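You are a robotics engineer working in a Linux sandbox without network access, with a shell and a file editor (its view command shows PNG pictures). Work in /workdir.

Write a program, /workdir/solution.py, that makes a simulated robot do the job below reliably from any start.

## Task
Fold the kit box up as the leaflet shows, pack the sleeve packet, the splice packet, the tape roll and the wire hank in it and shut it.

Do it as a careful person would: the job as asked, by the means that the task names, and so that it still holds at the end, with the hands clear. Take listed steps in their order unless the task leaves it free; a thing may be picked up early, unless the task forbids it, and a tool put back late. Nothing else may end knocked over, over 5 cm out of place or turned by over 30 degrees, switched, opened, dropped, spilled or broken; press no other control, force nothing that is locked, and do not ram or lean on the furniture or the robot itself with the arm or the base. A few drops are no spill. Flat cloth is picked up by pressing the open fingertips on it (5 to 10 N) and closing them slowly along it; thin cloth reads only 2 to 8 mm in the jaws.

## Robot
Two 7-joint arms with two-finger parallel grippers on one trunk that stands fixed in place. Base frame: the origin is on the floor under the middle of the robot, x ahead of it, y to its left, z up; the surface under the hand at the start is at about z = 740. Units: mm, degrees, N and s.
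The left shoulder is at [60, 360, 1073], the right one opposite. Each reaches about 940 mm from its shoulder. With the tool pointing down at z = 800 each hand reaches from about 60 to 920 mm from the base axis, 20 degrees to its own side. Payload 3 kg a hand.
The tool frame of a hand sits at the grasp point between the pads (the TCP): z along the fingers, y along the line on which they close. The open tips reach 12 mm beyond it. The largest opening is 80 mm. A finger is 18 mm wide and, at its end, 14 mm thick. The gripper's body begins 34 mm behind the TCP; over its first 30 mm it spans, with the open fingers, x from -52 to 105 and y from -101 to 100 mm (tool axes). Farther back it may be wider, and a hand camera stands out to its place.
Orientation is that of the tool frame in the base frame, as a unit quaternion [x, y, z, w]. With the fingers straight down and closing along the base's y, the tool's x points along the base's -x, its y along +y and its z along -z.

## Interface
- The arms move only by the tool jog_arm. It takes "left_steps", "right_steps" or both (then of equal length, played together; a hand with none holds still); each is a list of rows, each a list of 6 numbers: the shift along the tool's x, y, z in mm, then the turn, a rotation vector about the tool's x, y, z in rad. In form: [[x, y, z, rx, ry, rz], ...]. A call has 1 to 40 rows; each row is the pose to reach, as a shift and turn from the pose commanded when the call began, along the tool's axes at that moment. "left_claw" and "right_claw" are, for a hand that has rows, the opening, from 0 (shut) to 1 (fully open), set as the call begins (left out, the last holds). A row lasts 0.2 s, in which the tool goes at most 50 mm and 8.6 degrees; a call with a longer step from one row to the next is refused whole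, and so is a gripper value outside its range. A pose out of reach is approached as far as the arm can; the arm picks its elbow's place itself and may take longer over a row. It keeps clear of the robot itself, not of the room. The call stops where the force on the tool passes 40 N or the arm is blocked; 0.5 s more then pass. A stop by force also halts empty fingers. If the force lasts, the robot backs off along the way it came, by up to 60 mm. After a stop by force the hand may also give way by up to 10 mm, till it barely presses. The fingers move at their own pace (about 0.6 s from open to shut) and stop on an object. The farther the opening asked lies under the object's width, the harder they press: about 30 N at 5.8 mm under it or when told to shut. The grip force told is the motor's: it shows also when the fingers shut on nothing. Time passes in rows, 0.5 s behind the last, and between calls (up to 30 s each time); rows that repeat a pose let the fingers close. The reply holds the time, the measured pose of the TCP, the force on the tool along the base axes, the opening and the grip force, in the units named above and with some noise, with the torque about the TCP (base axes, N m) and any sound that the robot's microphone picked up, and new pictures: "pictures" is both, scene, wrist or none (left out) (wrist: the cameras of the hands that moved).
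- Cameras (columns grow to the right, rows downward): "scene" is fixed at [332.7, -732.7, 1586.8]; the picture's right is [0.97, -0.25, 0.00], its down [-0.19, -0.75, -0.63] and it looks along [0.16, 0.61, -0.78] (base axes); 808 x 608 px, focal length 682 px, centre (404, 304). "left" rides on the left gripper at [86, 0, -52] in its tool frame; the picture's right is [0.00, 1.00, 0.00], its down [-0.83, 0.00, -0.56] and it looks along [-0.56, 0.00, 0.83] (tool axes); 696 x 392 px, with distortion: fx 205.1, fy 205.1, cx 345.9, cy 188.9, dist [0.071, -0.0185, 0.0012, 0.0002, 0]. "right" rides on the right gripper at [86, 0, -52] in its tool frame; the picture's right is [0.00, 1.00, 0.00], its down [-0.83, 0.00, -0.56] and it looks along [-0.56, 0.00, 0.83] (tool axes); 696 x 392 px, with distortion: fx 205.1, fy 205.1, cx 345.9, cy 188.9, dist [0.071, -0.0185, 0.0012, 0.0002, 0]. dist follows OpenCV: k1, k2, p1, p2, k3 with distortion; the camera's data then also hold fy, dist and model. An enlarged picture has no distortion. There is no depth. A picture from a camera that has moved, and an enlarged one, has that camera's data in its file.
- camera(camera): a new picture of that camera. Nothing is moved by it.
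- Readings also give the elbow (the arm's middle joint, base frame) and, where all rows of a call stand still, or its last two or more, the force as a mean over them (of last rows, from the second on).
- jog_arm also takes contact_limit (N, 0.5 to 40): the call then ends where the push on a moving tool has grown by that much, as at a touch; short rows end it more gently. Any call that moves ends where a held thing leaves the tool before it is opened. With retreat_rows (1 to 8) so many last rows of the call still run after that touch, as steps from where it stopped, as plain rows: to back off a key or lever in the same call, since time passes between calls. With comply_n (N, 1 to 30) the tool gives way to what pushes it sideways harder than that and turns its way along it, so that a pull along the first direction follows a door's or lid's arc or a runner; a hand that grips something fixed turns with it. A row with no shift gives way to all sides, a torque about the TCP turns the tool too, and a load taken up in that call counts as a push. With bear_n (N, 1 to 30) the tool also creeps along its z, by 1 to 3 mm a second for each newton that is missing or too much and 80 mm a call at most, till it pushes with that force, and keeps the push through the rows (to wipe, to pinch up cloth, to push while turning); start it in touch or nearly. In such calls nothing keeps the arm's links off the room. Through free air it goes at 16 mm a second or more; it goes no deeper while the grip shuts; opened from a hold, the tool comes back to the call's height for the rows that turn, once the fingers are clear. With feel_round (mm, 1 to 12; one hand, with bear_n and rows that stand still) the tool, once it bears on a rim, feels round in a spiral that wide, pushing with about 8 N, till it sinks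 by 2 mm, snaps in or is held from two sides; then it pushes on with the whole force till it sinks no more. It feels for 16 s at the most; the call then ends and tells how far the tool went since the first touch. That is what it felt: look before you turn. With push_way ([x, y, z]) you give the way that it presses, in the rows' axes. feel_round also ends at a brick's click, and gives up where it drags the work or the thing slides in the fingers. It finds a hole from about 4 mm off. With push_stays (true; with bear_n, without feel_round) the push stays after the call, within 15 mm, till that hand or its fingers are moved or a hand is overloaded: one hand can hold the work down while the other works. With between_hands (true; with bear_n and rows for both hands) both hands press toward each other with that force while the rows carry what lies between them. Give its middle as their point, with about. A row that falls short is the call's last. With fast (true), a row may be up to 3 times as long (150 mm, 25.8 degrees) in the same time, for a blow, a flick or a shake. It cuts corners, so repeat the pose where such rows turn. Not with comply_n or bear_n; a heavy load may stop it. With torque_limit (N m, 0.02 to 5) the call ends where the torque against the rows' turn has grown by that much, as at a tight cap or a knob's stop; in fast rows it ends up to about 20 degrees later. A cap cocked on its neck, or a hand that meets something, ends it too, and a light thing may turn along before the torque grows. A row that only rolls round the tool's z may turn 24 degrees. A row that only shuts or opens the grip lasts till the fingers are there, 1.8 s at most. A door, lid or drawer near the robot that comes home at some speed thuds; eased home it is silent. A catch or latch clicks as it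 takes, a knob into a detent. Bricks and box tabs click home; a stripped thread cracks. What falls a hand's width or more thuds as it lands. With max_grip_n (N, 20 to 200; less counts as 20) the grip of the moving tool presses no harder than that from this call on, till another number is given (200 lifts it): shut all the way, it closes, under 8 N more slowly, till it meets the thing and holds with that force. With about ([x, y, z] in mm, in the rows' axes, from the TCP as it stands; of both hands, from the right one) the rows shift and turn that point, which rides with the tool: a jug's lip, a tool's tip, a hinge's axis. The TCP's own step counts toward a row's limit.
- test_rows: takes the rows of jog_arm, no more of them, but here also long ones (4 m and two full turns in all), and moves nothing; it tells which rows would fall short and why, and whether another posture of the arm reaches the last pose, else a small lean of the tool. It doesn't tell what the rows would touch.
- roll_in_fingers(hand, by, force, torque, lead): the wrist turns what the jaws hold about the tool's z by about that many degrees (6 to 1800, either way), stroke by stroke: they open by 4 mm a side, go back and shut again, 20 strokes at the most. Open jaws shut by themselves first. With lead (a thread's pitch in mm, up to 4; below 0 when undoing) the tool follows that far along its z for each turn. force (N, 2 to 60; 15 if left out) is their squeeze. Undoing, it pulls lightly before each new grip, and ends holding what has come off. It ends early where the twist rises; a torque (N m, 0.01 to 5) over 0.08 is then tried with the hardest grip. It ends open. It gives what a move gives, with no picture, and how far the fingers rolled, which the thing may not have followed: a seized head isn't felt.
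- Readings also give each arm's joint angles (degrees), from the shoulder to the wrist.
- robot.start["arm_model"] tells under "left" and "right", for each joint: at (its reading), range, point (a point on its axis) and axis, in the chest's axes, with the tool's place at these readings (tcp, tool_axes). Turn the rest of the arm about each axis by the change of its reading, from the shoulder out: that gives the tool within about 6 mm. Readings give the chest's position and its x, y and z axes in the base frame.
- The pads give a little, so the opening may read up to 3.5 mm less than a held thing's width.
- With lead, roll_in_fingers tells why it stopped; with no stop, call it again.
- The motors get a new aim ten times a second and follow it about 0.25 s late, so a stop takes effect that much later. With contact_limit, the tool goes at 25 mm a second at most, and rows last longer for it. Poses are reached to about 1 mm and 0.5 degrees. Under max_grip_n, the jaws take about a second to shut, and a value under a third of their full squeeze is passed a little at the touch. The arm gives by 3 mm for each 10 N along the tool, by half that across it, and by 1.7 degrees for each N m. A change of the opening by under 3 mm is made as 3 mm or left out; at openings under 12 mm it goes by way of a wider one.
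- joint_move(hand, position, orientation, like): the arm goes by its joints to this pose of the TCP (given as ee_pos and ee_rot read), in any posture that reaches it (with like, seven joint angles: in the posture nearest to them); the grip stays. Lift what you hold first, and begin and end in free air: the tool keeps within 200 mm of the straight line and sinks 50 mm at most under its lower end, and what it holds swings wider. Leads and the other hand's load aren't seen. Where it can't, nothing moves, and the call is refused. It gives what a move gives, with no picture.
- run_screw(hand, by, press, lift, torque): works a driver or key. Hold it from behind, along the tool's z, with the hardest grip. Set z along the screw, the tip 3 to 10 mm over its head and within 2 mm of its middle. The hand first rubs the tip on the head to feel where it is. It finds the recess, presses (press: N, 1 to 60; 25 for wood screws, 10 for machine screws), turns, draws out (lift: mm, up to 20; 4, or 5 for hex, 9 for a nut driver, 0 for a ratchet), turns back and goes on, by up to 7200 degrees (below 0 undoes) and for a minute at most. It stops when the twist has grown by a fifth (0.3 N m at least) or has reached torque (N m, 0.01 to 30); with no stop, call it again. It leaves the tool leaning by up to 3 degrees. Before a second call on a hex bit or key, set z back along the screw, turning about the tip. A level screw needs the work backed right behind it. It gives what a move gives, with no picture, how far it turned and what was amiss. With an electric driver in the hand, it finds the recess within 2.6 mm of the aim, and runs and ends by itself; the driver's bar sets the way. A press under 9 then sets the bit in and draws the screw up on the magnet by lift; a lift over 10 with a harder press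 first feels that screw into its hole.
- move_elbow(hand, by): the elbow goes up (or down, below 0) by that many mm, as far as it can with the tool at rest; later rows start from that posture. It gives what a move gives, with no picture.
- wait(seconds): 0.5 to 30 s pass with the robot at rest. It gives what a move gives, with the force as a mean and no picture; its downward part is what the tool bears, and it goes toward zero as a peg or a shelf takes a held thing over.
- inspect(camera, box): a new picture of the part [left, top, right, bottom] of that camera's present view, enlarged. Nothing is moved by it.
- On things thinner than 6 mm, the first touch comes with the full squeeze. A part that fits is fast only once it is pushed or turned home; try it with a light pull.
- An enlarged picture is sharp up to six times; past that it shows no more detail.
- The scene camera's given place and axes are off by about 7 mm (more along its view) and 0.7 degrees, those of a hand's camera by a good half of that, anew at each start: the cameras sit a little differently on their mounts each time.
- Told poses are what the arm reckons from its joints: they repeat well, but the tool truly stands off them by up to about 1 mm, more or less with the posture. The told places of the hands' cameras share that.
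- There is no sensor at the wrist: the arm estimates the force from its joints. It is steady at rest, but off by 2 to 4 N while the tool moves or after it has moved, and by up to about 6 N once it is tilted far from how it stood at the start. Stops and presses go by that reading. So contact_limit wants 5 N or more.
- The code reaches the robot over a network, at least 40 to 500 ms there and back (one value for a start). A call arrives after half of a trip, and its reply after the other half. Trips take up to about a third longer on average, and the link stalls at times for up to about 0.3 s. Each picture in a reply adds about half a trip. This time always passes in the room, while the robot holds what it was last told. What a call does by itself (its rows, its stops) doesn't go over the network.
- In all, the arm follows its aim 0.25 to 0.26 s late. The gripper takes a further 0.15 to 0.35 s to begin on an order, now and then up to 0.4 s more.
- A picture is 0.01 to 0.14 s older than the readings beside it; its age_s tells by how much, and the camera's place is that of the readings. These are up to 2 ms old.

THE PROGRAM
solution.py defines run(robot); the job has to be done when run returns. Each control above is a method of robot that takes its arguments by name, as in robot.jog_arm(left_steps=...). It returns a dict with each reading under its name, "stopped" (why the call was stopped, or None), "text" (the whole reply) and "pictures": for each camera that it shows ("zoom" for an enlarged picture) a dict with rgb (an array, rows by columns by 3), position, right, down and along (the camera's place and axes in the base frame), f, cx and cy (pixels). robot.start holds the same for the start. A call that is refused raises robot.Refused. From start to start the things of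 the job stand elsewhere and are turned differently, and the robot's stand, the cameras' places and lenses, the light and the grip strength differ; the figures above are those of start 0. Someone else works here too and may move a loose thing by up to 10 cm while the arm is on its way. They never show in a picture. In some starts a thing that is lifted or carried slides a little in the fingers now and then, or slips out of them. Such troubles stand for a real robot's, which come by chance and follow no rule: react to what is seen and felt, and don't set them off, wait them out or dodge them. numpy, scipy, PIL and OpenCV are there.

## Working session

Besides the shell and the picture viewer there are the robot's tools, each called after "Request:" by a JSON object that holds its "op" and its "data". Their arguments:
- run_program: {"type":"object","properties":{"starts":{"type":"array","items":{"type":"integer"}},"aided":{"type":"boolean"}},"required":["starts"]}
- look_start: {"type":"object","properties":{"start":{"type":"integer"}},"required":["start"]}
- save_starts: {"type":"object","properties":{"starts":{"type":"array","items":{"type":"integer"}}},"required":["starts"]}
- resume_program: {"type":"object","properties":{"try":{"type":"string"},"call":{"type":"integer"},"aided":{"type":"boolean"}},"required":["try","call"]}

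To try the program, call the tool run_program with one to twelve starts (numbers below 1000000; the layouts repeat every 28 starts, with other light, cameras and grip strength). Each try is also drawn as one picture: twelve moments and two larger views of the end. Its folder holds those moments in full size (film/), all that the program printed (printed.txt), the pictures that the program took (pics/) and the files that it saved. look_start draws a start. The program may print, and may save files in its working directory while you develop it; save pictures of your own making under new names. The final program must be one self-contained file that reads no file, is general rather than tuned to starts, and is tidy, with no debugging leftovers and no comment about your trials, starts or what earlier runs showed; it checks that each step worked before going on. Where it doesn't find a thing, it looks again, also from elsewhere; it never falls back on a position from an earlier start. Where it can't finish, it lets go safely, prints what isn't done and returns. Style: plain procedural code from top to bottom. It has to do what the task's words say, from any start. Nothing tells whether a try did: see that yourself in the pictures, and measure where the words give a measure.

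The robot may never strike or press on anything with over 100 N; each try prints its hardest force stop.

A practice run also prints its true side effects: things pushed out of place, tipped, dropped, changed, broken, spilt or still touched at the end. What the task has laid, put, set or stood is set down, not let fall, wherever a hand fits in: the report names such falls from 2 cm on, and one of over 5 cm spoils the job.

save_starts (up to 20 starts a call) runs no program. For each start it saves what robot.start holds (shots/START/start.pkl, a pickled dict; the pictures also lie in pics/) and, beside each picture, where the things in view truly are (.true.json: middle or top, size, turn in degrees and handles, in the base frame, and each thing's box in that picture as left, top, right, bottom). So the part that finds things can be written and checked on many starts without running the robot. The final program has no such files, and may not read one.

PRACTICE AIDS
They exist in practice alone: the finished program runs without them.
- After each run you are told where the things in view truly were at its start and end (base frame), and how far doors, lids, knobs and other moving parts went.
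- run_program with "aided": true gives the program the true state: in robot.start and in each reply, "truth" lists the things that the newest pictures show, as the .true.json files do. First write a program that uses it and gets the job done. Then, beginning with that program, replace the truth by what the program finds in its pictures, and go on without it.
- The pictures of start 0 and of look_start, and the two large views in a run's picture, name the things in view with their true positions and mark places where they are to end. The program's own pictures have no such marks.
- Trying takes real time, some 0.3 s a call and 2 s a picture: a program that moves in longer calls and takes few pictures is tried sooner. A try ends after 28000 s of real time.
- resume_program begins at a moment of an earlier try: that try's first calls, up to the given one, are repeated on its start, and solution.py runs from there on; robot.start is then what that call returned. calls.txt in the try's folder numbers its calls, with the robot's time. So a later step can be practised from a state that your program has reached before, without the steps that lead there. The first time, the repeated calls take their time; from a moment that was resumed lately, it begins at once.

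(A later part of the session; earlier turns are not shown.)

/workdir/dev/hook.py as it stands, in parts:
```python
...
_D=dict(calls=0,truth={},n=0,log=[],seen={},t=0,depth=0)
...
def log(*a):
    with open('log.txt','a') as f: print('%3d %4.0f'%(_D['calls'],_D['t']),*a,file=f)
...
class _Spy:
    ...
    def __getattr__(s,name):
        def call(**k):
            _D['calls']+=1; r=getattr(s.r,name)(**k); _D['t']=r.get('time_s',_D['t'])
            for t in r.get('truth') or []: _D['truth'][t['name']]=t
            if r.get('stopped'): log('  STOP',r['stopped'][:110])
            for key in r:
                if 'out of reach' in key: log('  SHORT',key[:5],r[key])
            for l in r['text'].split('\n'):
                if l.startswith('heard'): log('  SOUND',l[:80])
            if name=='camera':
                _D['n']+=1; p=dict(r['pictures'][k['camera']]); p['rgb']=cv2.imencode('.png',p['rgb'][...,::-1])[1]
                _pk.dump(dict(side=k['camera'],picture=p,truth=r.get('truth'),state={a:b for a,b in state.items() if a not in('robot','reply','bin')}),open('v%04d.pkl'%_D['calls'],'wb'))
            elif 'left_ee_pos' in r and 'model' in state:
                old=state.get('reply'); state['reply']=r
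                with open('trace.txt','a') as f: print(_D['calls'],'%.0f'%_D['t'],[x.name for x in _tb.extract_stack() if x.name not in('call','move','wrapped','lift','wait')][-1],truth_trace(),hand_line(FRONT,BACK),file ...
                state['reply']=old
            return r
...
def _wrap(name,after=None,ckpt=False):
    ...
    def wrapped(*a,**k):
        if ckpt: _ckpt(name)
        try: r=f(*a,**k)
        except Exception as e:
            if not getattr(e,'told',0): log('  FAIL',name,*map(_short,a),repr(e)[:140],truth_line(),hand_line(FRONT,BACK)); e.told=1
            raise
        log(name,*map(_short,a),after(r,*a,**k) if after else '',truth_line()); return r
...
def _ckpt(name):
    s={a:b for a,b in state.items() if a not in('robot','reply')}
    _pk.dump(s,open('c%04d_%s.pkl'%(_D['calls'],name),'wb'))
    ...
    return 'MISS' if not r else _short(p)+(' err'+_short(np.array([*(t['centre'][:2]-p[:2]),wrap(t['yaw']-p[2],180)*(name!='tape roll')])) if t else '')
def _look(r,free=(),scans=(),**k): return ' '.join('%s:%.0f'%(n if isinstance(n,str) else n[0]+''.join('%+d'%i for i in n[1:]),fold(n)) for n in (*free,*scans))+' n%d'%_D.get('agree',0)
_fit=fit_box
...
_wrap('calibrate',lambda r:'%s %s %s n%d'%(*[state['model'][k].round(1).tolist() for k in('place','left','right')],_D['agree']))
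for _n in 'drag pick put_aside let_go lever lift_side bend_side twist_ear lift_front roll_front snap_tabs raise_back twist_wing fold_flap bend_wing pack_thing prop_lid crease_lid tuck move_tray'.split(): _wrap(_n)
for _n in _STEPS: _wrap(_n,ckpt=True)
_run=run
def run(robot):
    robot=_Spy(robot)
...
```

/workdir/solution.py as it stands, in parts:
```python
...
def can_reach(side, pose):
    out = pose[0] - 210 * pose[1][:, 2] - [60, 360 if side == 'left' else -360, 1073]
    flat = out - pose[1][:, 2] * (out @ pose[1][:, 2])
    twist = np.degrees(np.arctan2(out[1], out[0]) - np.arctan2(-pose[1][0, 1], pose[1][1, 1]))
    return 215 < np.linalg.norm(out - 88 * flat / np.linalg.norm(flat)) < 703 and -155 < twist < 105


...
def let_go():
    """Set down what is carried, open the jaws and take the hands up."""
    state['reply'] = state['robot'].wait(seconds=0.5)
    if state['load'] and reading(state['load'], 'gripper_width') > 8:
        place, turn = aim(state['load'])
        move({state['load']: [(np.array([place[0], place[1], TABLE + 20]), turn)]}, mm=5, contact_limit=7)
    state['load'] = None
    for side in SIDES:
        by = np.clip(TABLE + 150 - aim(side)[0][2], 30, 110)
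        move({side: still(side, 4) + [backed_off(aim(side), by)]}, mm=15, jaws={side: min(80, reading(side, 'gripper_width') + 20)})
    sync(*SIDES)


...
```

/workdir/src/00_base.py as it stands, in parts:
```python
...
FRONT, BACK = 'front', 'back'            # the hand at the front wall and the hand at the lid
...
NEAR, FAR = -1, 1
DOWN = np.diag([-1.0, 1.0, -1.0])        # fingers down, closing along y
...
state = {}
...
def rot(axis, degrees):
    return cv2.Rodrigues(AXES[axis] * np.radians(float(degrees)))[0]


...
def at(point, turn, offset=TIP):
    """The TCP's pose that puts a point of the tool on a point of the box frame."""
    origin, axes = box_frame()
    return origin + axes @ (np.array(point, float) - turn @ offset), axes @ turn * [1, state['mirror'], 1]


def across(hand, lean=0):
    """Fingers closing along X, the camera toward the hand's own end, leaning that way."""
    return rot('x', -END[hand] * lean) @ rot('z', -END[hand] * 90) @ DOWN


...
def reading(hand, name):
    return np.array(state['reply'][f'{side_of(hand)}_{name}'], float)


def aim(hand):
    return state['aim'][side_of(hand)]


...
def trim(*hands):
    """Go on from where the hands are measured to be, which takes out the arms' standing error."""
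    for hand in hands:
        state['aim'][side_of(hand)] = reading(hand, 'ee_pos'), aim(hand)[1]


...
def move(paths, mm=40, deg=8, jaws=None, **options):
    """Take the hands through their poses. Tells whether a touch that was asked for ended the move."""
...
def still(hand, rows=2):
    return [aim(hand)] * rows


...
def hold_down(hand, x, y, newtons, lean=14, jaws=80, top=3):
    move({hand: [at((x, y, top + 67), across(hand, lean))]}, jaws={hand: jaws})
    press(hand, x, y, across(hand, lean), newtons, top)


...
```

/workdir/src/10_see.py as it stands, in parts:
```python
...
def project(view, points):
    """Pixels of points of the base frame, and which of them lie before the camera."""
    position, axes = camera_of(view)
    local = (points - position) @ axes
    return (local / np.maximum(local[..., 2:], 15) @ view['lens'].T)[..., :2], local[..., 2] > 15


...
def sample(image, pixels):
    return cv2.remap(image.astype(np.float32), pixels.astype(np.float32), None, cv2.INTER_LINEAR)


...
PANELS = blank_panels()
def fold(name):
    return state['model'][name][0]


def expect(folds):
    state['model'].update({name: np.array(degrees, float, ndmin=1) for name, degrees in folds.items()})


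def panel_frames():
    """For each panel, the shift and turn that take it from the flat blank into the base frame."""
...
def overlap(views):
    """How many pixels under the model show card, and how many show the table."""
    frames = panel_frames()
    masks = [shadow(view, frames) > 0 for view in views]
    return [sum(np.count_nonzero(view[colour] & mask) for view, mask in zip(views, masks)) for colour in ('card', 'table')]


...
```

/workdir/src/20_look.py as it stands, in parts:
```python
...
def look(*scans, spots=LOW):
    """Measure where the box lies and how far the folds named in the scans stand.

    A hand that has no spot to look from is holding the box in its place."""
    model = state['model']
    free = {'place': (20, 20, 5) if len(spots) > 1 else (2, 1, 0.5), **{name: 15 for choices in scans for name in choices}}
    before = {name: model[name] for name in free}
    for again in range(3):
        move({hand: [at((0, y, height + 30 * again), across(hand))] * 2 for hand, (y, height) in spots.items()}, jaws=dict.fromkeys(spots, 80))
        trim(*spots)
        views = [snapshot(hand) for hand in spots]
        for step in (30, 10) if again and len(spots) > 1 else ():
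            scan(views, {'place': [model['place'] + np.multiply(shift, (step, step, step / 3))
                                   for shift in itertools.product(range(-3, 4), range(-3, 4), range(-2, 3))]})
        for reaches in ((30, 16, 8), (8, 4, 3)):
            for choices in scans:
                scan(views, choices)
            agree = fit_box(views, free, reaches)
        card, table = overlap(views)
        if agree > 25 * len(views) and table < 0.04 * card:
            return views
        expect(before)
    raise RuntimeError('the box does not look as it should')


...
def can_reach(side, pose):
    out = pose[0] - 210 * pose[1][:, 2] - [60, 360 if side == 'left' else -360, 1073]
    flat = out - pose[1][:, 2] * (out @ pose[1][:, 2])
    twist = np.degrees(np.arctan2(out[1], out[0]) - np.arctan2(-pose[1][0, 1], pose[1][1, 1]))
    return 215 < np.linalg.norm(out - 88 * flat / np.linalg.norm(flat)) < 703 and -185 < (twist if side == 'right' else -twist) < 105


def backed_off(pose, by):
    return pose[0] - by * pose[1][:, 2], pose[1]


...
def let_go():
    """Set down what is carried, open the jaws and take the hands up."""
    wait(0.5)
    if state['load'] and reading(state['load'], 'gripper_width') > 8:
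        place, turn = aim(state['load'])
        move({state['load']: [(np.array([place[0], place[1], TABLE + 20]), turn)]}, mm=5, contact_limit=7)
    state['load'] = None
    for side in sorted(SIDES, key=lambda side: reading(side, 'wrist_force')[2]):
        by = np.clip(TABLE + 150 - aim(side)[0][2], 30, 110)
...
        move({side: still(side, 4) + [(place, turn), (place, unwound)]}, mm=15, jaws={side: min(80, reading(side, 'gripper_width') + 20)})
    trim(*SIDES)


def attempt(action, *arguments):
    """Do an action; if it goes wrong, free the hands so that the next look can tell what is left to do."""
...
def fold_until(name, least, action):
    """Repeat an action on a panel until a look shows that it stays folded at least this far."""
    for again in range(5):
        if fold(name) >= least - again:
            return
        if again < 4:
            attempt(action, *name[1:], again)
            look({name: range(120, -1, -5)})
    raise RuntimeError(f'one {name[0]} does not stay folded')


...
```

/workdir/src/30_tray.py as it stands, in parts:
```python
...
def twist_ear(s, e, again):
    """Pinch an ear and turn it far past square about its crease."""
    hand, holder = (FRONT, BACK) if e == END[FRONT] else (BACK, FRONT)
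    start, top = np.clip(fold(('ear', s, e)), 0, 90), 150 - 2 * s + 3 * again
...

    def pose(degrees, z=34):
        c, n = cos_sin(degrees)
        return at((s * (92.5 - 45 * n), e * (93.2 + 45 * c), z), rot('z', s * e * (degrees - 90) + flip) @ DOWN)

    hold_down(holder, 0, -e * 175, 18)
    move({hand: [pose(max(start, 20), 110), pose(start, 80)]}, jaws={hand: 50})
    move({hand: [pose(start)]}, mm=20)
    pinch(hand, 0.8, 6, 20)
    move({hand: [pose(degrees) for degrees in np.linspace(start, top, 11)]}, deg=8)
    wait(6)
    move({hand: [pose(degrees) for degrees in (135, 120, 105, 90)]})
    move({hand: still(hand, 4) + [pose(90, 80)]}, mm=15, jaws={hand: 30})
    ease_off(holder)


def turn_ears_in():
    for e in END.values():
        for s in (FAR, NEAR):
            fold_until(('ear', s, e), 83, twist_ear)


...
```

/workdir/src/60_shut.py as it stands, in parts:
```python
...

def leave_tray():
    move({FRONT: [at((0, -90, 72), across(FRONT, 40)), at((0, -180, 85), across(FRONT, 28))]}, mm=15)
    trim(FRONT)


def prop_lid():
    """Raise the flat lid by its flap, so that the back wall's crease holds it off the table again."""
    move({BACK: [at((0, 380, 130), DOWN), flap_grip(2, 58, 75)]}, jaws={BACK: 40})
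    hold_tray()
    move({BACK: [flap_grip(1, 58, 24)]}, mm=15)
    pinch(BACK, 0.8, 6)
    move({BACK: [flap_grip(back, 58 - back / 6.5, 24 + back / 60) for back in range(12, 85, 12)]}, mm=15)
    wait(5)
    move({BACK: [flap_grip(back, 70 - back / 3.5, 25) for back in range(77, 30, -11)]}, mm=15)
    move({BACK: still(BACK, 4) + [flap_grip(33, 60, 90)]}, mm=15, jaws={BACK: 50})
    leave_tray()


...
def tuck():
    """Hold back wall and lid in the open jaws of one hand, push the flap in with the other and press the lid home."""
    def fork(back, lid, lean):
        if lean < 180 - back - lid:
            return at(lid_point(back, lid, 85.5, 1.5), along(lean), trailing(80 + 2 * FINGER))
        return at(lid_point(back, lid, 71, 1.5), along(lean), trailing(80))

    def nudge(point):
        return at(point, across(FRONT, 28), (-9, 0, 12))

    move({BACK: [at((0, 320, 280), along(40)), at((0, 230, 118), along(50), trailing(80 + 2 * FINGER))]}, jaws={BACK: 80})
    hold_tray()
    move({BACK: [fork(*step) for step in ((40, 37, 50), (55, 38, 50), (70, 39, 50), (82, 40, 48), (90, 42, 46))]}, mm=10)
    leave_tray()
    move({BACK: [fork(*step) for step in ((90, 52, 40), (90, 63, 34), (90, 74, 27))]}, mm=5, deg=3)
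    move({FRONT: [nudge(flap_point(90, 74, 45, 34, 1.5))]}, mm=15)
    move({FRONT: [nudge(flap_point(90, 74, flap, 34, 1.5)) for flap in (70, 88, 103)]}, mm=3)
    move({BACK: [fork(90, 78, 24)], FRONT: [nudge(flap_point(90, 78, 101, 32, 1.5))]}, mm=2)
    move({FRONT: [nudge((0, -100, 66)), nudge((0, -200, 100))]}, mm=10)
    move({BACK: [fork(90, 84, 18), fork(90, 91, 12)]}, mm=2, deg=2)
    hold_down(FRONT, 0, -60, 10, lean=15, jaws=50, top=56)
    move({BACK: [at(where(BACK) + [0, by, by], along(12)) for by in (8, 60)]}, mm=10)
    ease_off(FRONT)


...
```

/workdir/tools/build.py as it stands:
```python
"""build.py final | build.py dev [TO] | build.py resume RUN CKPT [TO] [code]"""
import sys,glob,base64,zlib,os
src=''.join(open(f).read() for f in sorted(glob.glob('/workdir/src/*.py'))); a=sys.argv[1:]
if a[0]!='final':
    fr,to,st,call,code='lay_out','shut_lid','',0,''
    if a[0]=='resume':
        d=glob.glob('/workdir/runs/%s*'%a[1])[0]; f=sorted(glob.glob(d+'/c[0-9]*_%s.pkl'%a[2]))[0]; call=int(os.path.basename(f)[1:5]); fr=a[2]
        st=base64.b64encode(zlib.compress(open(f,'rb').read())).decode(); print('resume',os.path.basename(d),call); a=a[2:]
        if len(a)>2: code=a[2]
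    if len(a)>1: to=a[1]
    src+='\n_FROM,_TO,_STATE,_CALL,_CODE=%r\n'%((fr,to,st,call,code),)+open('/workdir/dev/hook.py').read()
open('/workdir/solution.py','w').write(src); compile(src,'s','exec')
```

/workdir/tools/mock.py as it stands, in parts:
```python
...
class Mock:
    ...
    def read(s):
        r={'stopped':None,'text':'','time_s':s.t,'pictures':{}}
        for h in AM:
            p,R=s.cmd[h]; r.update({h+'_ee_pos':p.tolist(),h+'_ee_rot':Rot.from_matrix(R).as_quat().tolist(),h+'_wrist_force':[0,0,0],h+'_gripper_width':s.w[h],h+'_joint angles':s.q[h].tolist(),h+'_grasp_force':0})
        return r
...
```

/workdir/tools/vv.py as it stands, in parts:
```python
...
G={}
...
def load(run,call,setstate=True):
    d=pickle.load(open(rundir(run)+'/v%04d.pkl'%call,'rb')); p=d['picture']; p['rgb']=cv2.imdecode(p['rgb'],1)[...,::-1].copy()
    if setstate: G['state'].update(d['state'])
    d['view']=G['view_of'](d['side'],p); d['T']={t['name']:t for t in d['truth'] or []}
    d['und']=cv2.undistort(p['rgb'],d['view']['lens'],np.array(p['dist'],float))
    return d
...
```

```bash
cd /workdir
cat > tools/ed.py <<'EOF'
def sub(f,a,b):
    f='/workdir/'+f; s=open(f).read(); assert s.count(a)==1,(f,a,s.count(a)); open(f,'w').write(s.replace(a,b))
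def func(f,name,new):
    """replace a top-level function"""
    import re
    f='/workdir/'+f; s=open(f).read(); i=s.index('def %s('%name); m=re.search(r'\n\n\n',s[i:]); j=i+m.start()+1 if m else len(s)
    open(f,'w').write(s[:i]+new.strip('\n')+'\n'+s[j:] if new else s[:i]+s[j+2:])
EOF
PYTHONPATH=tools python - <<'EOF'
from ed import *
sub('src/20_look.py',"and -155 < twist < 105","and -185 < (twist if side == 'right' else -twist) < 105")
sub('src/20_look.py','''        move({side: still(side, 4) + [backed_off(aim(side), by)]}, mm=15, jaws''','''        place, turn = backed_off(aim(side), by)
        roll = reading(side, 'joint angles')[6]
        unwound = turn @ rot('z', (roll - np.clip(roll, -150, 60)) * (1 if side == 'left' else -1))
        move({side: still(side, 4) + [(place, turn), (place, unwound)]}, mm=15, jaws''')
sub('src/30_tray.py',"rot('z', s * e * (degrees - 90)) @ DOWN)","rot('z', s * e * (degrees - 90) + flip) @ DOWN)")
sub('src/30_tray.py',"150 - 2 * s + 3 * again\n","150 - 2 * s + 3 * again\n    flip = 180 if (hand, s) == (BACK, NEAR) else 0\n")
sub('src/30_tray.py',"[pose(90, 110), pose(start, 80)]","[pose(max(start, 20), 110), pose(start, 80)]")
sub('src/60_shut.py',"range(11, 89, 11)","range(12, 85, 12)")
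EOF
sed -i "s/(g\[0\],g\[1\]+'@%d.%d'%(s.calls,i))/(g[0],g[1]+'@L%s.%d'%([x.lineno for x in __import__('traceback').extract_stack() if x.filename=='<string>' and x.name not in ('move','hold_down')][-1:],i))/" tools/mock.py
(python tools/dry.py 600 1 twist_ear prop_lid crease_lid tuck > /tmp/d1 2>&1 &  python tools/dry.py 440 -1 twist_ear > /tmp/d2 2>&1; wait; cat /tmp/d1 /tmp/d2); cat src/*.py > /tmp/all.py; grep -n "def crease_lid\|def tuck\|def prop_lid" /tmp/all.py
```

```text
prop_lid: low14 | crease_lid: g4 body/body@L[1344].14 | tuck: g7 body/black@L[1370].1 | T 238
twist_ear-1-1: lim2l7 | T 122
1318:def prop_lid():
1331:def crease_lid():
1350:def tuck():
```

```bash
cd /workdir && wc -l src/*.py; grep -h "^def " src/*.py | sort | uniq -d; PYTHONPATH=tools python - <<'EOF'
from ed import *
func('src/60_shut.py','leave_tray','''
def leave_tray():
    move({FRONT: [at((0, -90, 72), across(FRONT, 40))]}, mm=10)
    move({FRONT: [at((0, -250, 85), across(FRONT, 28))]})
    trim(FRONT)
''')
sub('src/60_shut.py',"hold_down(FRONT, 0, -60, 10, lean=15,","hold_down(FRONT, 0, -68, 10, lean=25,")
sub('dev/hook.py',"def _look(r,free=(),scans=(),**k): return ' '.join('%s:%.0f'%(n if isinstance(n,str) else n[0]+''.join('%+d'%i for i in n[1:]),fold(n)) for n in (*free,*scans))+' n%d'%_D.get('agree',0)",
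"def _look(r,*scans,**k): c,t=overlap(r); return ' '.join('%s:%.0f'%(n[:6] if isinstance(n,str) else n[0]+''.join('%+d'%i for i in n[1:]),fold(n)) for s in scans for n in s)+' n%d %.1f%%'%(_D.get('agree',0),100*t/c)")
sub('dev/hook.py',"prop_lid crease_lid tuck move_tray'","prop_lid crease_lid tuck fold_front'")
sub('dev/hook.py',"log('  STOP',r['stopped'][:110])","log('  STOP',r['stopped'].replace('the force on the tool ','')[11:62])")
EOF
python tools/build.py dev
```

```text
  200 src/00_base.py
  351 src/10_see.py
  334 src/20_look.py
  216 src/30_tray.py
  164 src/40_lid.py
   39 src/50_pack.py
   77 src/60_shut.py
   18 src/90_run.py
 1399 total
```

Request:
{"op": "run_program", "data": {"starts": [10], "aided": true}}

```text
start 10: the program ran to its end; ended at 497 s after 244 calls; force stops 0; side effects: none; picture: runs/051_start10/film.png
truly, at the start (base frame, mm): kit box middle [556.0, -53.0, 741.0], turned 1.0 degrees; sleeve packet middle [791.0, -521.0, 750.0], turned -171.0 degrees; kit box inside top [556.0, -52.0, 743.0], turned 1.0 degrees; splice packet middle [490.0, -382.0, 750.0], turned -66.0 degrees; tape roll middle [764.0, 256.0, 749.0], turned 157.0 degrees; wire hank middle [847.0, 332.0, 750.0], turned -176.0 degrees; kit box inner wall middle [558.0, -236.0, 741.0], turned to -0.0 degrees (shut 90.0, open 0.0); kit box wall top middle [558.0, -206.0, 741.0], turned to -0.0 degrees (shut 90.0, open 0.0); kit box front wall middle [558.0, -176.0, 741.0], turned to -0.0 degrees (shut 90.0, open 0.0); kit box lid middle [553.0, 188.0, 741.0], turned to 0.0 degrees (shut 90.0, open 0.0); kit box right front ear middle [676.0, -174.0, 741.0], turned to -0.0 degrees (shut 90.0, open 0.0); kit box lid flap middle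 [552.0, 301.0, 741.0], turned to 0.0 degrees (shut 90.0, open 0.0); kit box right lid wing middle [661.0, 193.0, 741.0], turned to 0.0 degrees (shut 90.0, open 0.0); kit box left lid wing middle [445.0, 190.0, 741.0], turned to 0.0 degrees (shut 90.0, open 0.0); kit box back wall middle [555.0, 70.0, 741.0], turned to -0.0 degrees (shut 90.0, open 0.0); kit box left front ear middle [440.0, -177.0, 741.0], turned to -0.0 degrees (shut 90.0, open 0.0)
truly, at the end (base frame, mm): kit box middle [567.0, -80.0, 742.0], turned 1.0 degrees; sleeve packet middle [791.0, -521.0, 750.0], turned -171.0 degrees; kit box inside top [567.0, -79.0, 743.0], turned 1.0 degrees; splice packet middle [490.0, -382.0, 750.0], turned -66.0 degrees; tape roll middle [764.0, 256.0, 749.0], turned 157.0 degrees; wire hank middle [847.0, 332.0, 750.0], turned -176.0 degrees; kit box right front ear middle [635.0, -174.0, 772.0], turned to 87.3 degrees (shut 90.0, open 0.0); kit box left front ear middle [504.0, -175.0, 772.0], turned to 89.4 degrees (shut 90.0, open 0.0); kit box front wall middle [569.0, -203.0, 742.0], turned to -0.9 degrees (shut 90.0, open 0.0); kit box wall top middle [570.0, -233.0, 742.0], turned to 0.4 degrees (shut 90.0, open 0.0); kit box inner wall middle [570.0, -263.0, 742.0], turned to 0.3 degrees (shut 90.0, open 0.0); kit box lid middle [564.0, 161.0, 741.0], turned to 0.0 degrees (shut 90.0, open 0.0); kit box right back ear middle [632.0, 14.0, 771.0], turned to 90.3 degrees (shut 90.0, open 0.0); kit box left back ear middle [471.0, 41.0, 768.0], turned to -0.5 degrees (shut 90.0, open 0.0); kit box back wall middle [565.0, 43.0, 742.0], turned to 0.2 degrees (shut 90.0, open 0.0); kit box left lid wing middle [456.0, 163.0, 742.0], turned to 1.3 degrees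 (shut 90.0, open 0.0)
truly, parts that move: kit box inner wall turns from 90 (shut) to 0 (open) degrees: -0 at the start, -0 to 4.3 on the way, 0.3 at the end; kit box wall top turns from 90 (shut) to 0 (open) degrees: -0 at the start, -0.2 to 2.5 on the way, 0.4 at the end; kit box front wall turns from 90 (shut) to 0 (open) degrees: -0 at the start, -8.3 to 0.9 on the way, -0.9 at the end; kit box lid turns from 90 (shut) to 0 (open) degrees: 0 at the start, -0.2 to 0.2 on the way, 0 at the end; kit box right front ear turns from 90 (shut) to 0 (open) degrees: -0 at the start, -6.8 to 148.4 on the way, 87.3 at the end; kit box lid flap turns from 90 (shut) to 0 (open) degrees: 0 at the start, 0 to 0 on the way, 0 at the end; kit box right lid wing turns from 90 (shut) to 0 (open) degrees: 0 at the start, 0 to 2.4 on the way, 1.3 at the end; kit box left lid wing turns from 90 (shut) to 0 (open) degrees: 0 at the start, 0 to 1.4 on the way, 1.3 at the end
Stopped, as one ear does not stay folded. Not done: turning the ears in, locking the front wall, folding the back wall, the wings and the flap, packing the things, shutting the lid.
```

```bash
cd /workdir && cat > tools/lg.sh <<'EOF'
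#!/bin/bash
# lg.sh RUN [from call] [to call]: condensed log ; tr: trace
for d in /workdir/runs/$1*; do echo "== $(basename $d)"; awk -v a=${2:-0} -v b=${3:-9999} '$1>=a&&$1<=b' $d/log.txt | grep -vE "${X:-find_thing|choose_grasp|let_go}" | sed 's/RuntimeError//; s/  */ /g' | cut -c1-${W:-150}; done
EOF
cat > tools/tr.sh <<'EOF'
#!/bin/bash
awk -v a=$2 -v b=$3 '$1>=a&&$1<=b' /workdir/runs/$1*/trace.txt | sed 's/  */ /g' | case "$4" in f) sed 's/|b.*//';; b) sed 's/|f[^|]*//';; *) cat;; esac
EOF
chmod +x tools/*.sh; tools/lg.sh 051
```

```text
== 051_start10
 6 6 survey [558 -49 1] edge 400.0 ends [-680 790] leaf [805 -40 0] d[-2 -4 0]
 15 24 drag [555 -80 0] d[0 6 0]
 27 38 calibrate [555.5, -79.6, 0.5] [-4.5, 2.5, 5.6, -0.3, -0.4, -0.3, 0.1] [4.3, -1.2, 1.1, -0.3, 0.7, -0.4, 0.2] n717 d[-0 1 -0]
 27 38 lay_out d[-0 1 -0]
 44 69 lever -1 0 Ls=7 Rs=1 d[-0 1 -0]
 47 71 look side-1:9 n274 0.0% Lw=1 d[0 -0 -1]
 65 105 lever 1 0 Ls=12 Rs=7 Rw=1 d[1 -1 0]
 68 107 look side+1:6 n231 0.0% d[-0 0 -0]
 88 140 lift_side -1 0 Ls=47 d[4 0 1]
 91 142 look side-1:47 n245 0.0% d[0 0 -0]
110 174 lift_side 1 0 Rs=46 d[-1 -1 -1]
113 176 look side+1:48 n245 0.0% d[-0 -0 -1]
125 211 bend_side 1 0 Rs=82 d[1 -0 -1]
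128 213 look side+1:83 n264 0.1% d[0 0 -1]
140 249 bend_side -1 0 Ls=84 d[1 0 0]
143 251 look side-1:84 n289 0.1% d[-1 -0 0]
143 251 raise_sides d[-1 -0 0]
157 287 twist_ear 1 -1 0 Rf=87 d[0 -0 0]
160 290 look ear+1-1:88 n282 0.1% d[-0 0 0]
173 330 twist_ear -1 -1 0 Lf=90 d[-1 0 0]
176 334 look ear-1-1:91 n286 0.1% d[-0 0 0]
189 368 twist_ear 1 1 0 Rb=87 d[1 0 -1]
192 372 look ear+1+1:69 n297 0.1% d[-0 -0 -1]
206 408 twist_ear 1 1 1 Rb=90 d[2 -0 -1]
209 411 look ear+1+1:64 n301 0.0% d[-0 0 -0]
222 447 twist_ear 1 1 2 d[2 0 -0]
225 450 look ear+1+1:74 n300 0.0% d[0 -0 -0]
238 487 twist_ear 1 1 3 d[1 1 -0]
241 490 look ear+1+1:76 n304 0.1% d[-0 1 -0]
241 490 FAIL turn_ears_in ('one ear does not stay folded') d[-0 1 -0] |f [-0.8 -129.8 150.3] F[-1 -2 -1] w80.0 |b [-2.1 189.5 150.9] F[1 0 0] w80.0
```

```bash
cd /workdir && python tools/vv.py o 051/191 051/192 051/175 051/176
```

```text
(no output)
```

View /workdir/view/s.png

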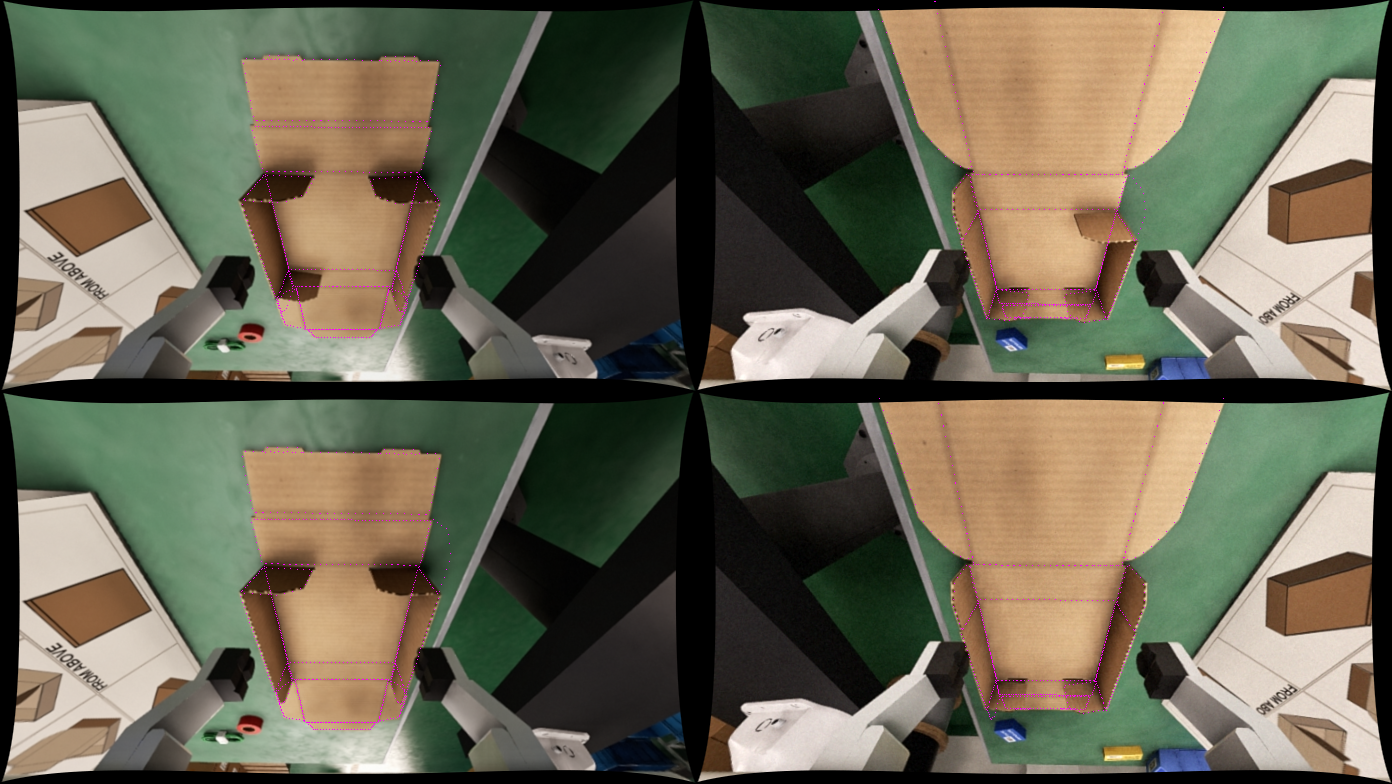

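```bash
cd /workdir && PYTHONPATH=tools python - <<'EOF'
from ed import *
func('src/10_see.py','scan','''
def contrast(views, name):
    """How much darker an upright panel is just inside its rim than just outside."""
    part = PANELS[name]
    shift, turn = panel_frames()[name]
    inward = (part['corners'].mean(0) - part['rim']) / 10
    points = (np.array([part['rim'] - inward, part['rim'] + inward]) + [0, 0, 1.5]) @ turn.T + shift
    return sum(np.subtract(*np.log1p(sample(view['light'], project(view, points)[0]))).clip(-0.5, 0.5).sum() for view in views)


def scan(choices, score):
    """Of all combinations of the given values, keep the one for which the model scores best."""
    combinations = [dict(zip(choices, values)) for values in itertools.product(*choices.values())]
    scores = []
    for combination in combinations:
        expect(combination)
        scores.append(score())
    expect(combinations[int(np.argmax(scores))])
''')
sub('src/20_look.py','''            scan(views, {'place': [model['place'] + np.multiply(shift, (step, step, step / 3))
                                   for shift in itertools.product(range(-3, 4), range(-3, 4), range(-2, 3))]})''','''            scan({'place': [model['place'] + np.multiply(shift, (step, step, step / 3))
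                            for shift in itertools.product(range(-3, 4), range(-3, 4), range(-2, 3))]}, cover)''')
sub('src/20_look.py',"scan(views, choices)","scan(choices, cover)")
sub('src/20_look.py','''    model = state['model']
    free = {'place': (20, 20, 5) if''','''    def cover():
        return np.subtract(*overlap(views))

    model = state['model']
    free = {'place': (20, 20, 5) if''')
sub('src/20_look.py','''            look({name: range(120, -1, -5)})
''','''            views = look({name: range(120, -1, -5)})
            if name[0] == 'ear' and fold(name) > 40:
                scan({name: range(40, 120)}, lambda: contrast(views, name))
''')
EOF
cat > /tmp/a.py <<'EOF'
import sys; sys.path.insert(0,'/workdir/tools')
from vv import *
for c in (159,175,191,208,240):
    V=[load('051',c)['view'],load('051',c+1)['view']]; o=[]
    for n in (('ear',1,-1),('ear',-1,-1),('ear',1,1)):
        G['scan']({n:range(40,120)},lambda:G['contrast'](V,n)); o.append(G['fold'](n))
    print(c,np.array(o))
EOF
python /tmp/a.py
```

```text
159 [ 84. 113. 109.]
175 [ 83.  86. 109.]
191 [84. 87. 87.]
208 [84. 88. 91.]
240 [84. 88. 91.]
```

```bash
cd /workdir && PYTHONPATH=tools python - <<'EOF'
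from ed import *
sub('src/30_tray.py',"83, twist_ear","81, twist_ear")
sub('dev/hook.py',"        if ckpt: _ckpt(name)\n","        if ckpt: _D['step']=name; _ckpt(name)\n")
sub('dev/hook.py',"_run=run\n","_att=attempt\ndef attempt(*a): _ckpt(_D.get('step','lay_out')); return _att(*a)\n_run=run\n")
sub('tools/build.py',"f=sorted(glob.glob(d+'/c[0-9]*_%s.pkl'%a[2]))[0]; call=int(os.path.basename(f)[1:5]); fr=a[2]","f=sorted(glob.glob(d+('/c%04d_*.pkl'%int(a[2]) if a[2].isdigit() else '/c[0-9]*_%s.pkl'%a[2])))[-1 if a[2].isdigit() else 0]; call=int(os.path.basename(f)[1:5]); fr=os.path.basename(f)[6:-4]")
EOF
python tools/build.py resume 051 turn_ears_in
```

```text
resume 051_start10 143
```

Request:
{"op": "resume_program", "data": {"try": "051_start10", "call": 143, "aided": true}}

```text
start 10: the program ran to its end; ended at 1053 s after 341 calls; force stops 0; side effects: none; picture: runs/052_start10/film.png
truly, at the start (base frame, mm): kit box middle [556.0, -53.0, 741.0], turned 1.0 degrees; sleeve packet middle [791.0, -521.0, 750.0], turned -171.0 degrees; kit box inside top [556.0, -52.0, 743.0], turned 1.0 degrees; splice packet middle [490.0, -382.0, 750.0], turned -66.0 degrees; tape roll middle [764.0, 256.0, 749.0], turned 157.0 degrees; wire hank middle [847.0, 332.0, 750.0], turned -176.0 degrees; kit box inner wall middle [558.0, -236.0, 741.0], turned to -0.0 degrees (shut 90.0, open 0.0); kit box wall top middle [558.0, -206.0, 741.0], turned to -0.0 degrees (shut 90.0, open 0.0); kit box front wall middle [558.0, -176.0, 741.0], turned to -0.0 degrees (shut 90.0, open 0.0); kit box lid middle [553.0, 188.0, 741.0], turned to 0.0 degrees (shut 90.0, open 0.0); kit box right front ear middle [676.0, -174.0, 741.0], turned to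 -0.0 degrees (shut 90.0, open 0.0); kit box lid flap middle [552.0, 301.0, 741.0], turned to 0.0 degrees (shut 90.0, open 0.0); kit box right lid wing middle [661.0, 193.0, 741.0], turned to 0.0 degrees (shut 90.0, open 0.0); kit box left lid wing middle [445.0, 190.0, 741.0], turned to 0.0 degrees (shut 90.0, open 0.0); kit box back wall middle [555.0, 70.0, 741.0], turned to -0.0 degrees (shut 90.0, open 0.0); kit box left front ear middle [440.0, -177.0, 741.0], turned to -0.0 degrees (shut 90.0, open 0.0)
truly, at the end (base frame, mm): kit box inside top [559.0, -80.0, 743.0], turned 0.0 degrees; kit box wall top middle [560.0, -175.0, 795.0], turned to 80.7 degrees (shut 90.0, open 0.0); kit box front wall middle [560.0, -178.0, 768.0], turned to 89.5 degrees (shut 90.0, open 0.0); kit box inner wall middle [560.0, -171.0, 769.0], turned to 98.5 degrees (shut 90.0, open 0.0); kit box lid flap middle [560.0, -167.0, 766.0], turned to 85.5 degrees (shut 90.0, open 0.0); kit box lid middle [559.0, -74.0, 791.0], turned to 94.3 degrees (shut 90.0, open 0.0); kit box left lid wing middle [472.0, -78.0, 770.0], turned to 88.8 degrees (shut 90.0, open 0.0); kit box left side middle [467.0, -82.0, 768.0], turned to 89.6 degrees (shut 90.0, open 0.0); kit box right side middle [651.0, -81.0, 768.0], turned to 89.6 degrees (shut 90.0, open 0.0); kit box back wall middle [558.0, 16.0, 768.0], turned to 87.7 degrees (shut 90.0, open 0.0)
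truly, parts that move: kit box inner wall turns from 90 (shut) to 0 (open) degrees: -0 at the start, -0.3 to 111.3 on the way, 98.5 at the end; kit box wall top turns from 90 (shut) to 0 (open) degrees: -0 at the start, -0.1 to 98 on the way, 80.7 at the end; kit box front wall turns from 90 (shut) to 0 (open) degrees: -0 at the start, -1.6 to 92.1 on the way, 89.5 at the end; kit box lid turns from 90 (shut) to 0 (open) degrees: 0 at the start, -2.5 to 94.3 on the way, 94.3 at the end; kit box right front ear turns from 90 (shut) to 0 (open) degrees: -0 at the start, -6.8 to 148.4 on the way, 89.6 at the end; kit box lid flap turns from 90 (shut) to 0 (open) degrees: 0 at the start, -16.3 to 100.1 on the way, 85.5 at the end; kit box right lid wing turns from 90 (shut) to 0 (open) degrees: 0 at the start, 0 to 152.8 on the way, 89.1 at the end; kit box left lid wing turns from 90 (shut) to 0 (open) degrees: 0 at the start, 0 to 151.8 on the way, 88.8 at the end
```

```bash
cd /workdir; tools/lg.sh 052
```

```text
== 052_start10
157 286 twist_ear 1 -1 0 Rs=83 Rf=87 Lw=1 Rw=1 d[0 -0 0]
160 290 look ear+1-1:89 n284 0.1% d[-0 0 0]
173 328 twist_ear -1 -1 0 Ls=84 Lf=89 d[-0 0 0]
176 332 look ear-1-1:91 n284 0.1% d[-0 1 0]
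190 367 twist_ear 1 1 0 Rb=87 d[1 -0 -1]
193 371 look ear+1+1:77 n293 0.1% d[0 -0 -1]
206 405 twist_ear -1 1 0 Lb=89 d[-1 -0 0]
209 408 look ear-1+1:69 n301 0.1% d[-1 0 0]
209 408 turn_ears_in d[-1 0 0]
223 437 lift_front F=14 T=6 d[0 1 0]
232 456 roll_front Rs=90 Rf=90 F=89 T=96 I=63 d[0 1 0]
241 473 snap_tabs Ls=90 T=80 I=99 B=-1 d[1 -6 -1]
243 475 fold_front Rs=89 d[0 -4 -1]
252 484 look front :91 wall t:60 inner :148 n257 3.9% d[0 1 -0]
252 484 lock_front d[0 1 -0]
254 492 SOUND heard: click, click
265 525 raise_back Ls=89 B=-0 d[0 1 0]
267 529 look back w:32 lid:-1 flap:0 wing-1:3 wing+1:1 n207 0.0% d[0 -1 -0]
274 551 twist_wing 1 Rw=57 d[0 -1 -0]
276 554 look back w:30 lid:-1 flap:-1 wing-1:2 wing+1:56 n206 0.0% d[-0 0 -0]
286 581 twist_wing -1 I=100 L=-2 Lw=57 Fl=-5 d[0 1 0]
291 590 look back w:31 lid:-3 flap:-6 wing-1:57 wing+1:55 n209 0.0% d[0 -0 -0]
306 625 fold_flap L=-1 Fl=58 d[1 1 -0]
309 628 look back w:1 lid:-1 wing+1:57 wing-1:57 flap:59 n421 0.1% d[0 -0 -0]
324 664 bend_wing 1 0 B=1 Rw=89 d[1 1 1]
327 667 look wing+1:89 n249 0.0% d[-0 0 0]
341 702 bend_wing -1 0 Lw=89 d[1 0 0]
344 705 look wing-1:88 n260 0.1% d[-0 0 0]
344 705 shape_lid d[-0 0 0]
354 727 pick tape roll d[-0 0 0]
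358 744 pack_thing tape roll d[-0 0 0]
361 747 look n257 0.1% d[-0 0 0]
369 768 pick splice packet d[-0 0 0]
371 775 STOP row 13 (right hand): changed by as much as was aske
373 782 pack_thing splice packet d[-0 0 0]
376 786 look n238 0.1% d[-0 1 0]
384 806 pick sleeve packet d[-0 1 0]
386 815 STOP row 13 (right hand): changed by as much as was aske
388 822 pack_thing sleeve packet d[-0 1 0]
391 825 look n250 0.2% d[-0 1 0]
401 848 pick wire hank d[-0 1 0]
403 853 STOP row 7 (left hand): changed by as much as was asked;
404 856 put_aside left wire hank [558 -78 1] d[-0 1 0]
405 860 pack_thing wire hank d[-0 1 0]
408 864 look n246 0.2% d[-0 1 0]
416 884 pick wire hank d[-0 1 0]
420 900 pack_thing wire hank d[-0 1 0]
423 903 look n243 1.8% d[0 1 0]
423 903 pack d[0 1 0]
436 942 prop_lid I=99 B=26 d[1 1 -1]
439 946 look back w:24 lid:0 flap:51 n422 2.0% d[0 2 -0]
452 991 crease_lid B=50 L=45 d[0 1 -0]
458 997 look back w:47 lid:48 flap:53 n347 1.9% d[1 3 -0]
481 1049 tuck Rb=90 B=88 L=94 Fl=86 d[1 -0 -0]
484 1052 look back w:92 lid:82 flap:90 n355 2.9% d[0 1 -0]
484 1052 shut_lid d[0 1 -0]
```

```bash
cd /workdir; cp -r src /workdir/src_052; tools/tr.sh 052 231 242 f; tools/tr.sh 052 253 256 f; tools/tr.sh 052 370 372 f; tools/tr.sh 052 385 387 f; grep find_thing runs/052*/log.txt | awk '$1>=400' | cut -c1-70; python tools/vv.py o 052/245 052/246 052/422 052/423 052/483 052/484
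```

```text
231 454 roll_front I=54 d[0 1 0] |f [1.5 -84.2 22.2] F[-1 0 4] w26.4 
232 456 roll_front Lf=90 Rf=90 F=89 T=96 I=63 d[0 1 0] |f [1.7 -87.0 21.3] F[0 1 10] w21.6 
233 457 snap_tabs Ls=90 d[0 1 0] |f [0.7 -90.7 19.5] F[-3 3 3] w31.8 
234 459 snap_tabs F=90 T=69 I=111 d[1 2 0] |f [1.4 -93.8 20.3] F[0 -9 5] w10.4 
235 462 snap_tabs F=90 T=70 I=104 d[1 -5 -1] |f [-0.4 -103.8 17.6] F[-2 15 0] w25.6 
236 463 snap_tabs I=105 d[1 -5 -1] |f [1.0 -103.9 14.5] F[-2 12 8] w25.2 
237 465 snap_tabs I=109 L=1 d[1 -5 -1] |f [0.2 -107.8 16.7] F[1 16 -4] w25.6 
238 467 snap_tabs T=78 I=102 B=-1 d[1 -5 -1] |f [0.1 -107.8 13.3] F[-2 13 7] w25.4 
239 469 snap_tabs d[1 -8 -1] |f [0.2 -110.7 16.6] F[0 17 -2] w25.8 
240 470 snap_tabs T=80 I=101 d[0 -8 -1] |f [-0.2 -111.0 13.2] F[-2 14 5] w25.6 
241 473 snap_tabs I=99 d[1 -6 -1] |f [0.7 -100.2 75.6] F[0 -1 -2] w23.6 
242 474 ease_off d[0 -4 -1] |f [0.7 -99.9 75.8] F[0 -2 -2] w23.6 
253 490 crease_wings_and_flap Ls=89 d[0 1 -0] |f [0.3 -93.4 34.1] F[1 -1 0] w40.0 
254 492 pinch T=81 B=-0 d[-1 0 -0] |f [0.2 -93.8 33.9] F[1 -1 3] w9.4 
255 493 move_tray d[-1 0 1] |f [0.2 -93.7 34.0] F[1 -1 0] w9.4 
256 494 move_tray d[-1 1 0] |f [0.3 -94.1 34.9] F[2 -2 -1] w9.6 
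370 772 travel d[-0 0 0] |f [-41.7 14.4 74.9] F[-1 -1 -1] w46.8 
371 775 set_down d[-0 0 0] |f [-41.9 14.7 11.7] F[0 -1 2] w46.8 
372 778 release d[-0 0 0] |f [-41.6 14.1 81.7] F[1 -1 -2] w54.8 
385 811 travel d[-0 1 0] |f [10.7 -37.9 74.6] F[1 -1 1] w38.8 
386 815 set_down d[-0 1 0] |f [10.7 -37.3 12.4] F[-1 0 2] w38.8 
387 818 release d[-0 1 0] |f [11.0 -37.0 82.5] F[-1 -2 -1] w46.8 
408  864 find_thing  tape roll [609 -63 -5] err[-1 2 0] d[-0 1 0]
408  864 find_thing  splice packet [515 -66 3] err[0 4 -2] d[-0 1 0]
408  864 find_thing  sleeve packet MISS d[-0 1 0]
408  864 find_thing  wire hank MISS d[-0 1 0]
412  877 find_thing  wire hank [774 378 178] err[0 1 1] d[-0 1 0]
423  903 find_thing  tape roll [609 -64 6] err[-1 3 0] d[0 1 0]
423  903 find_thing  splice packet MISS d[0 1 0]
423  903 find_thing  sleeve packet MISS d[0 1 0]
423  903 find_thing  wire hank MISS d[0 1 0]
```

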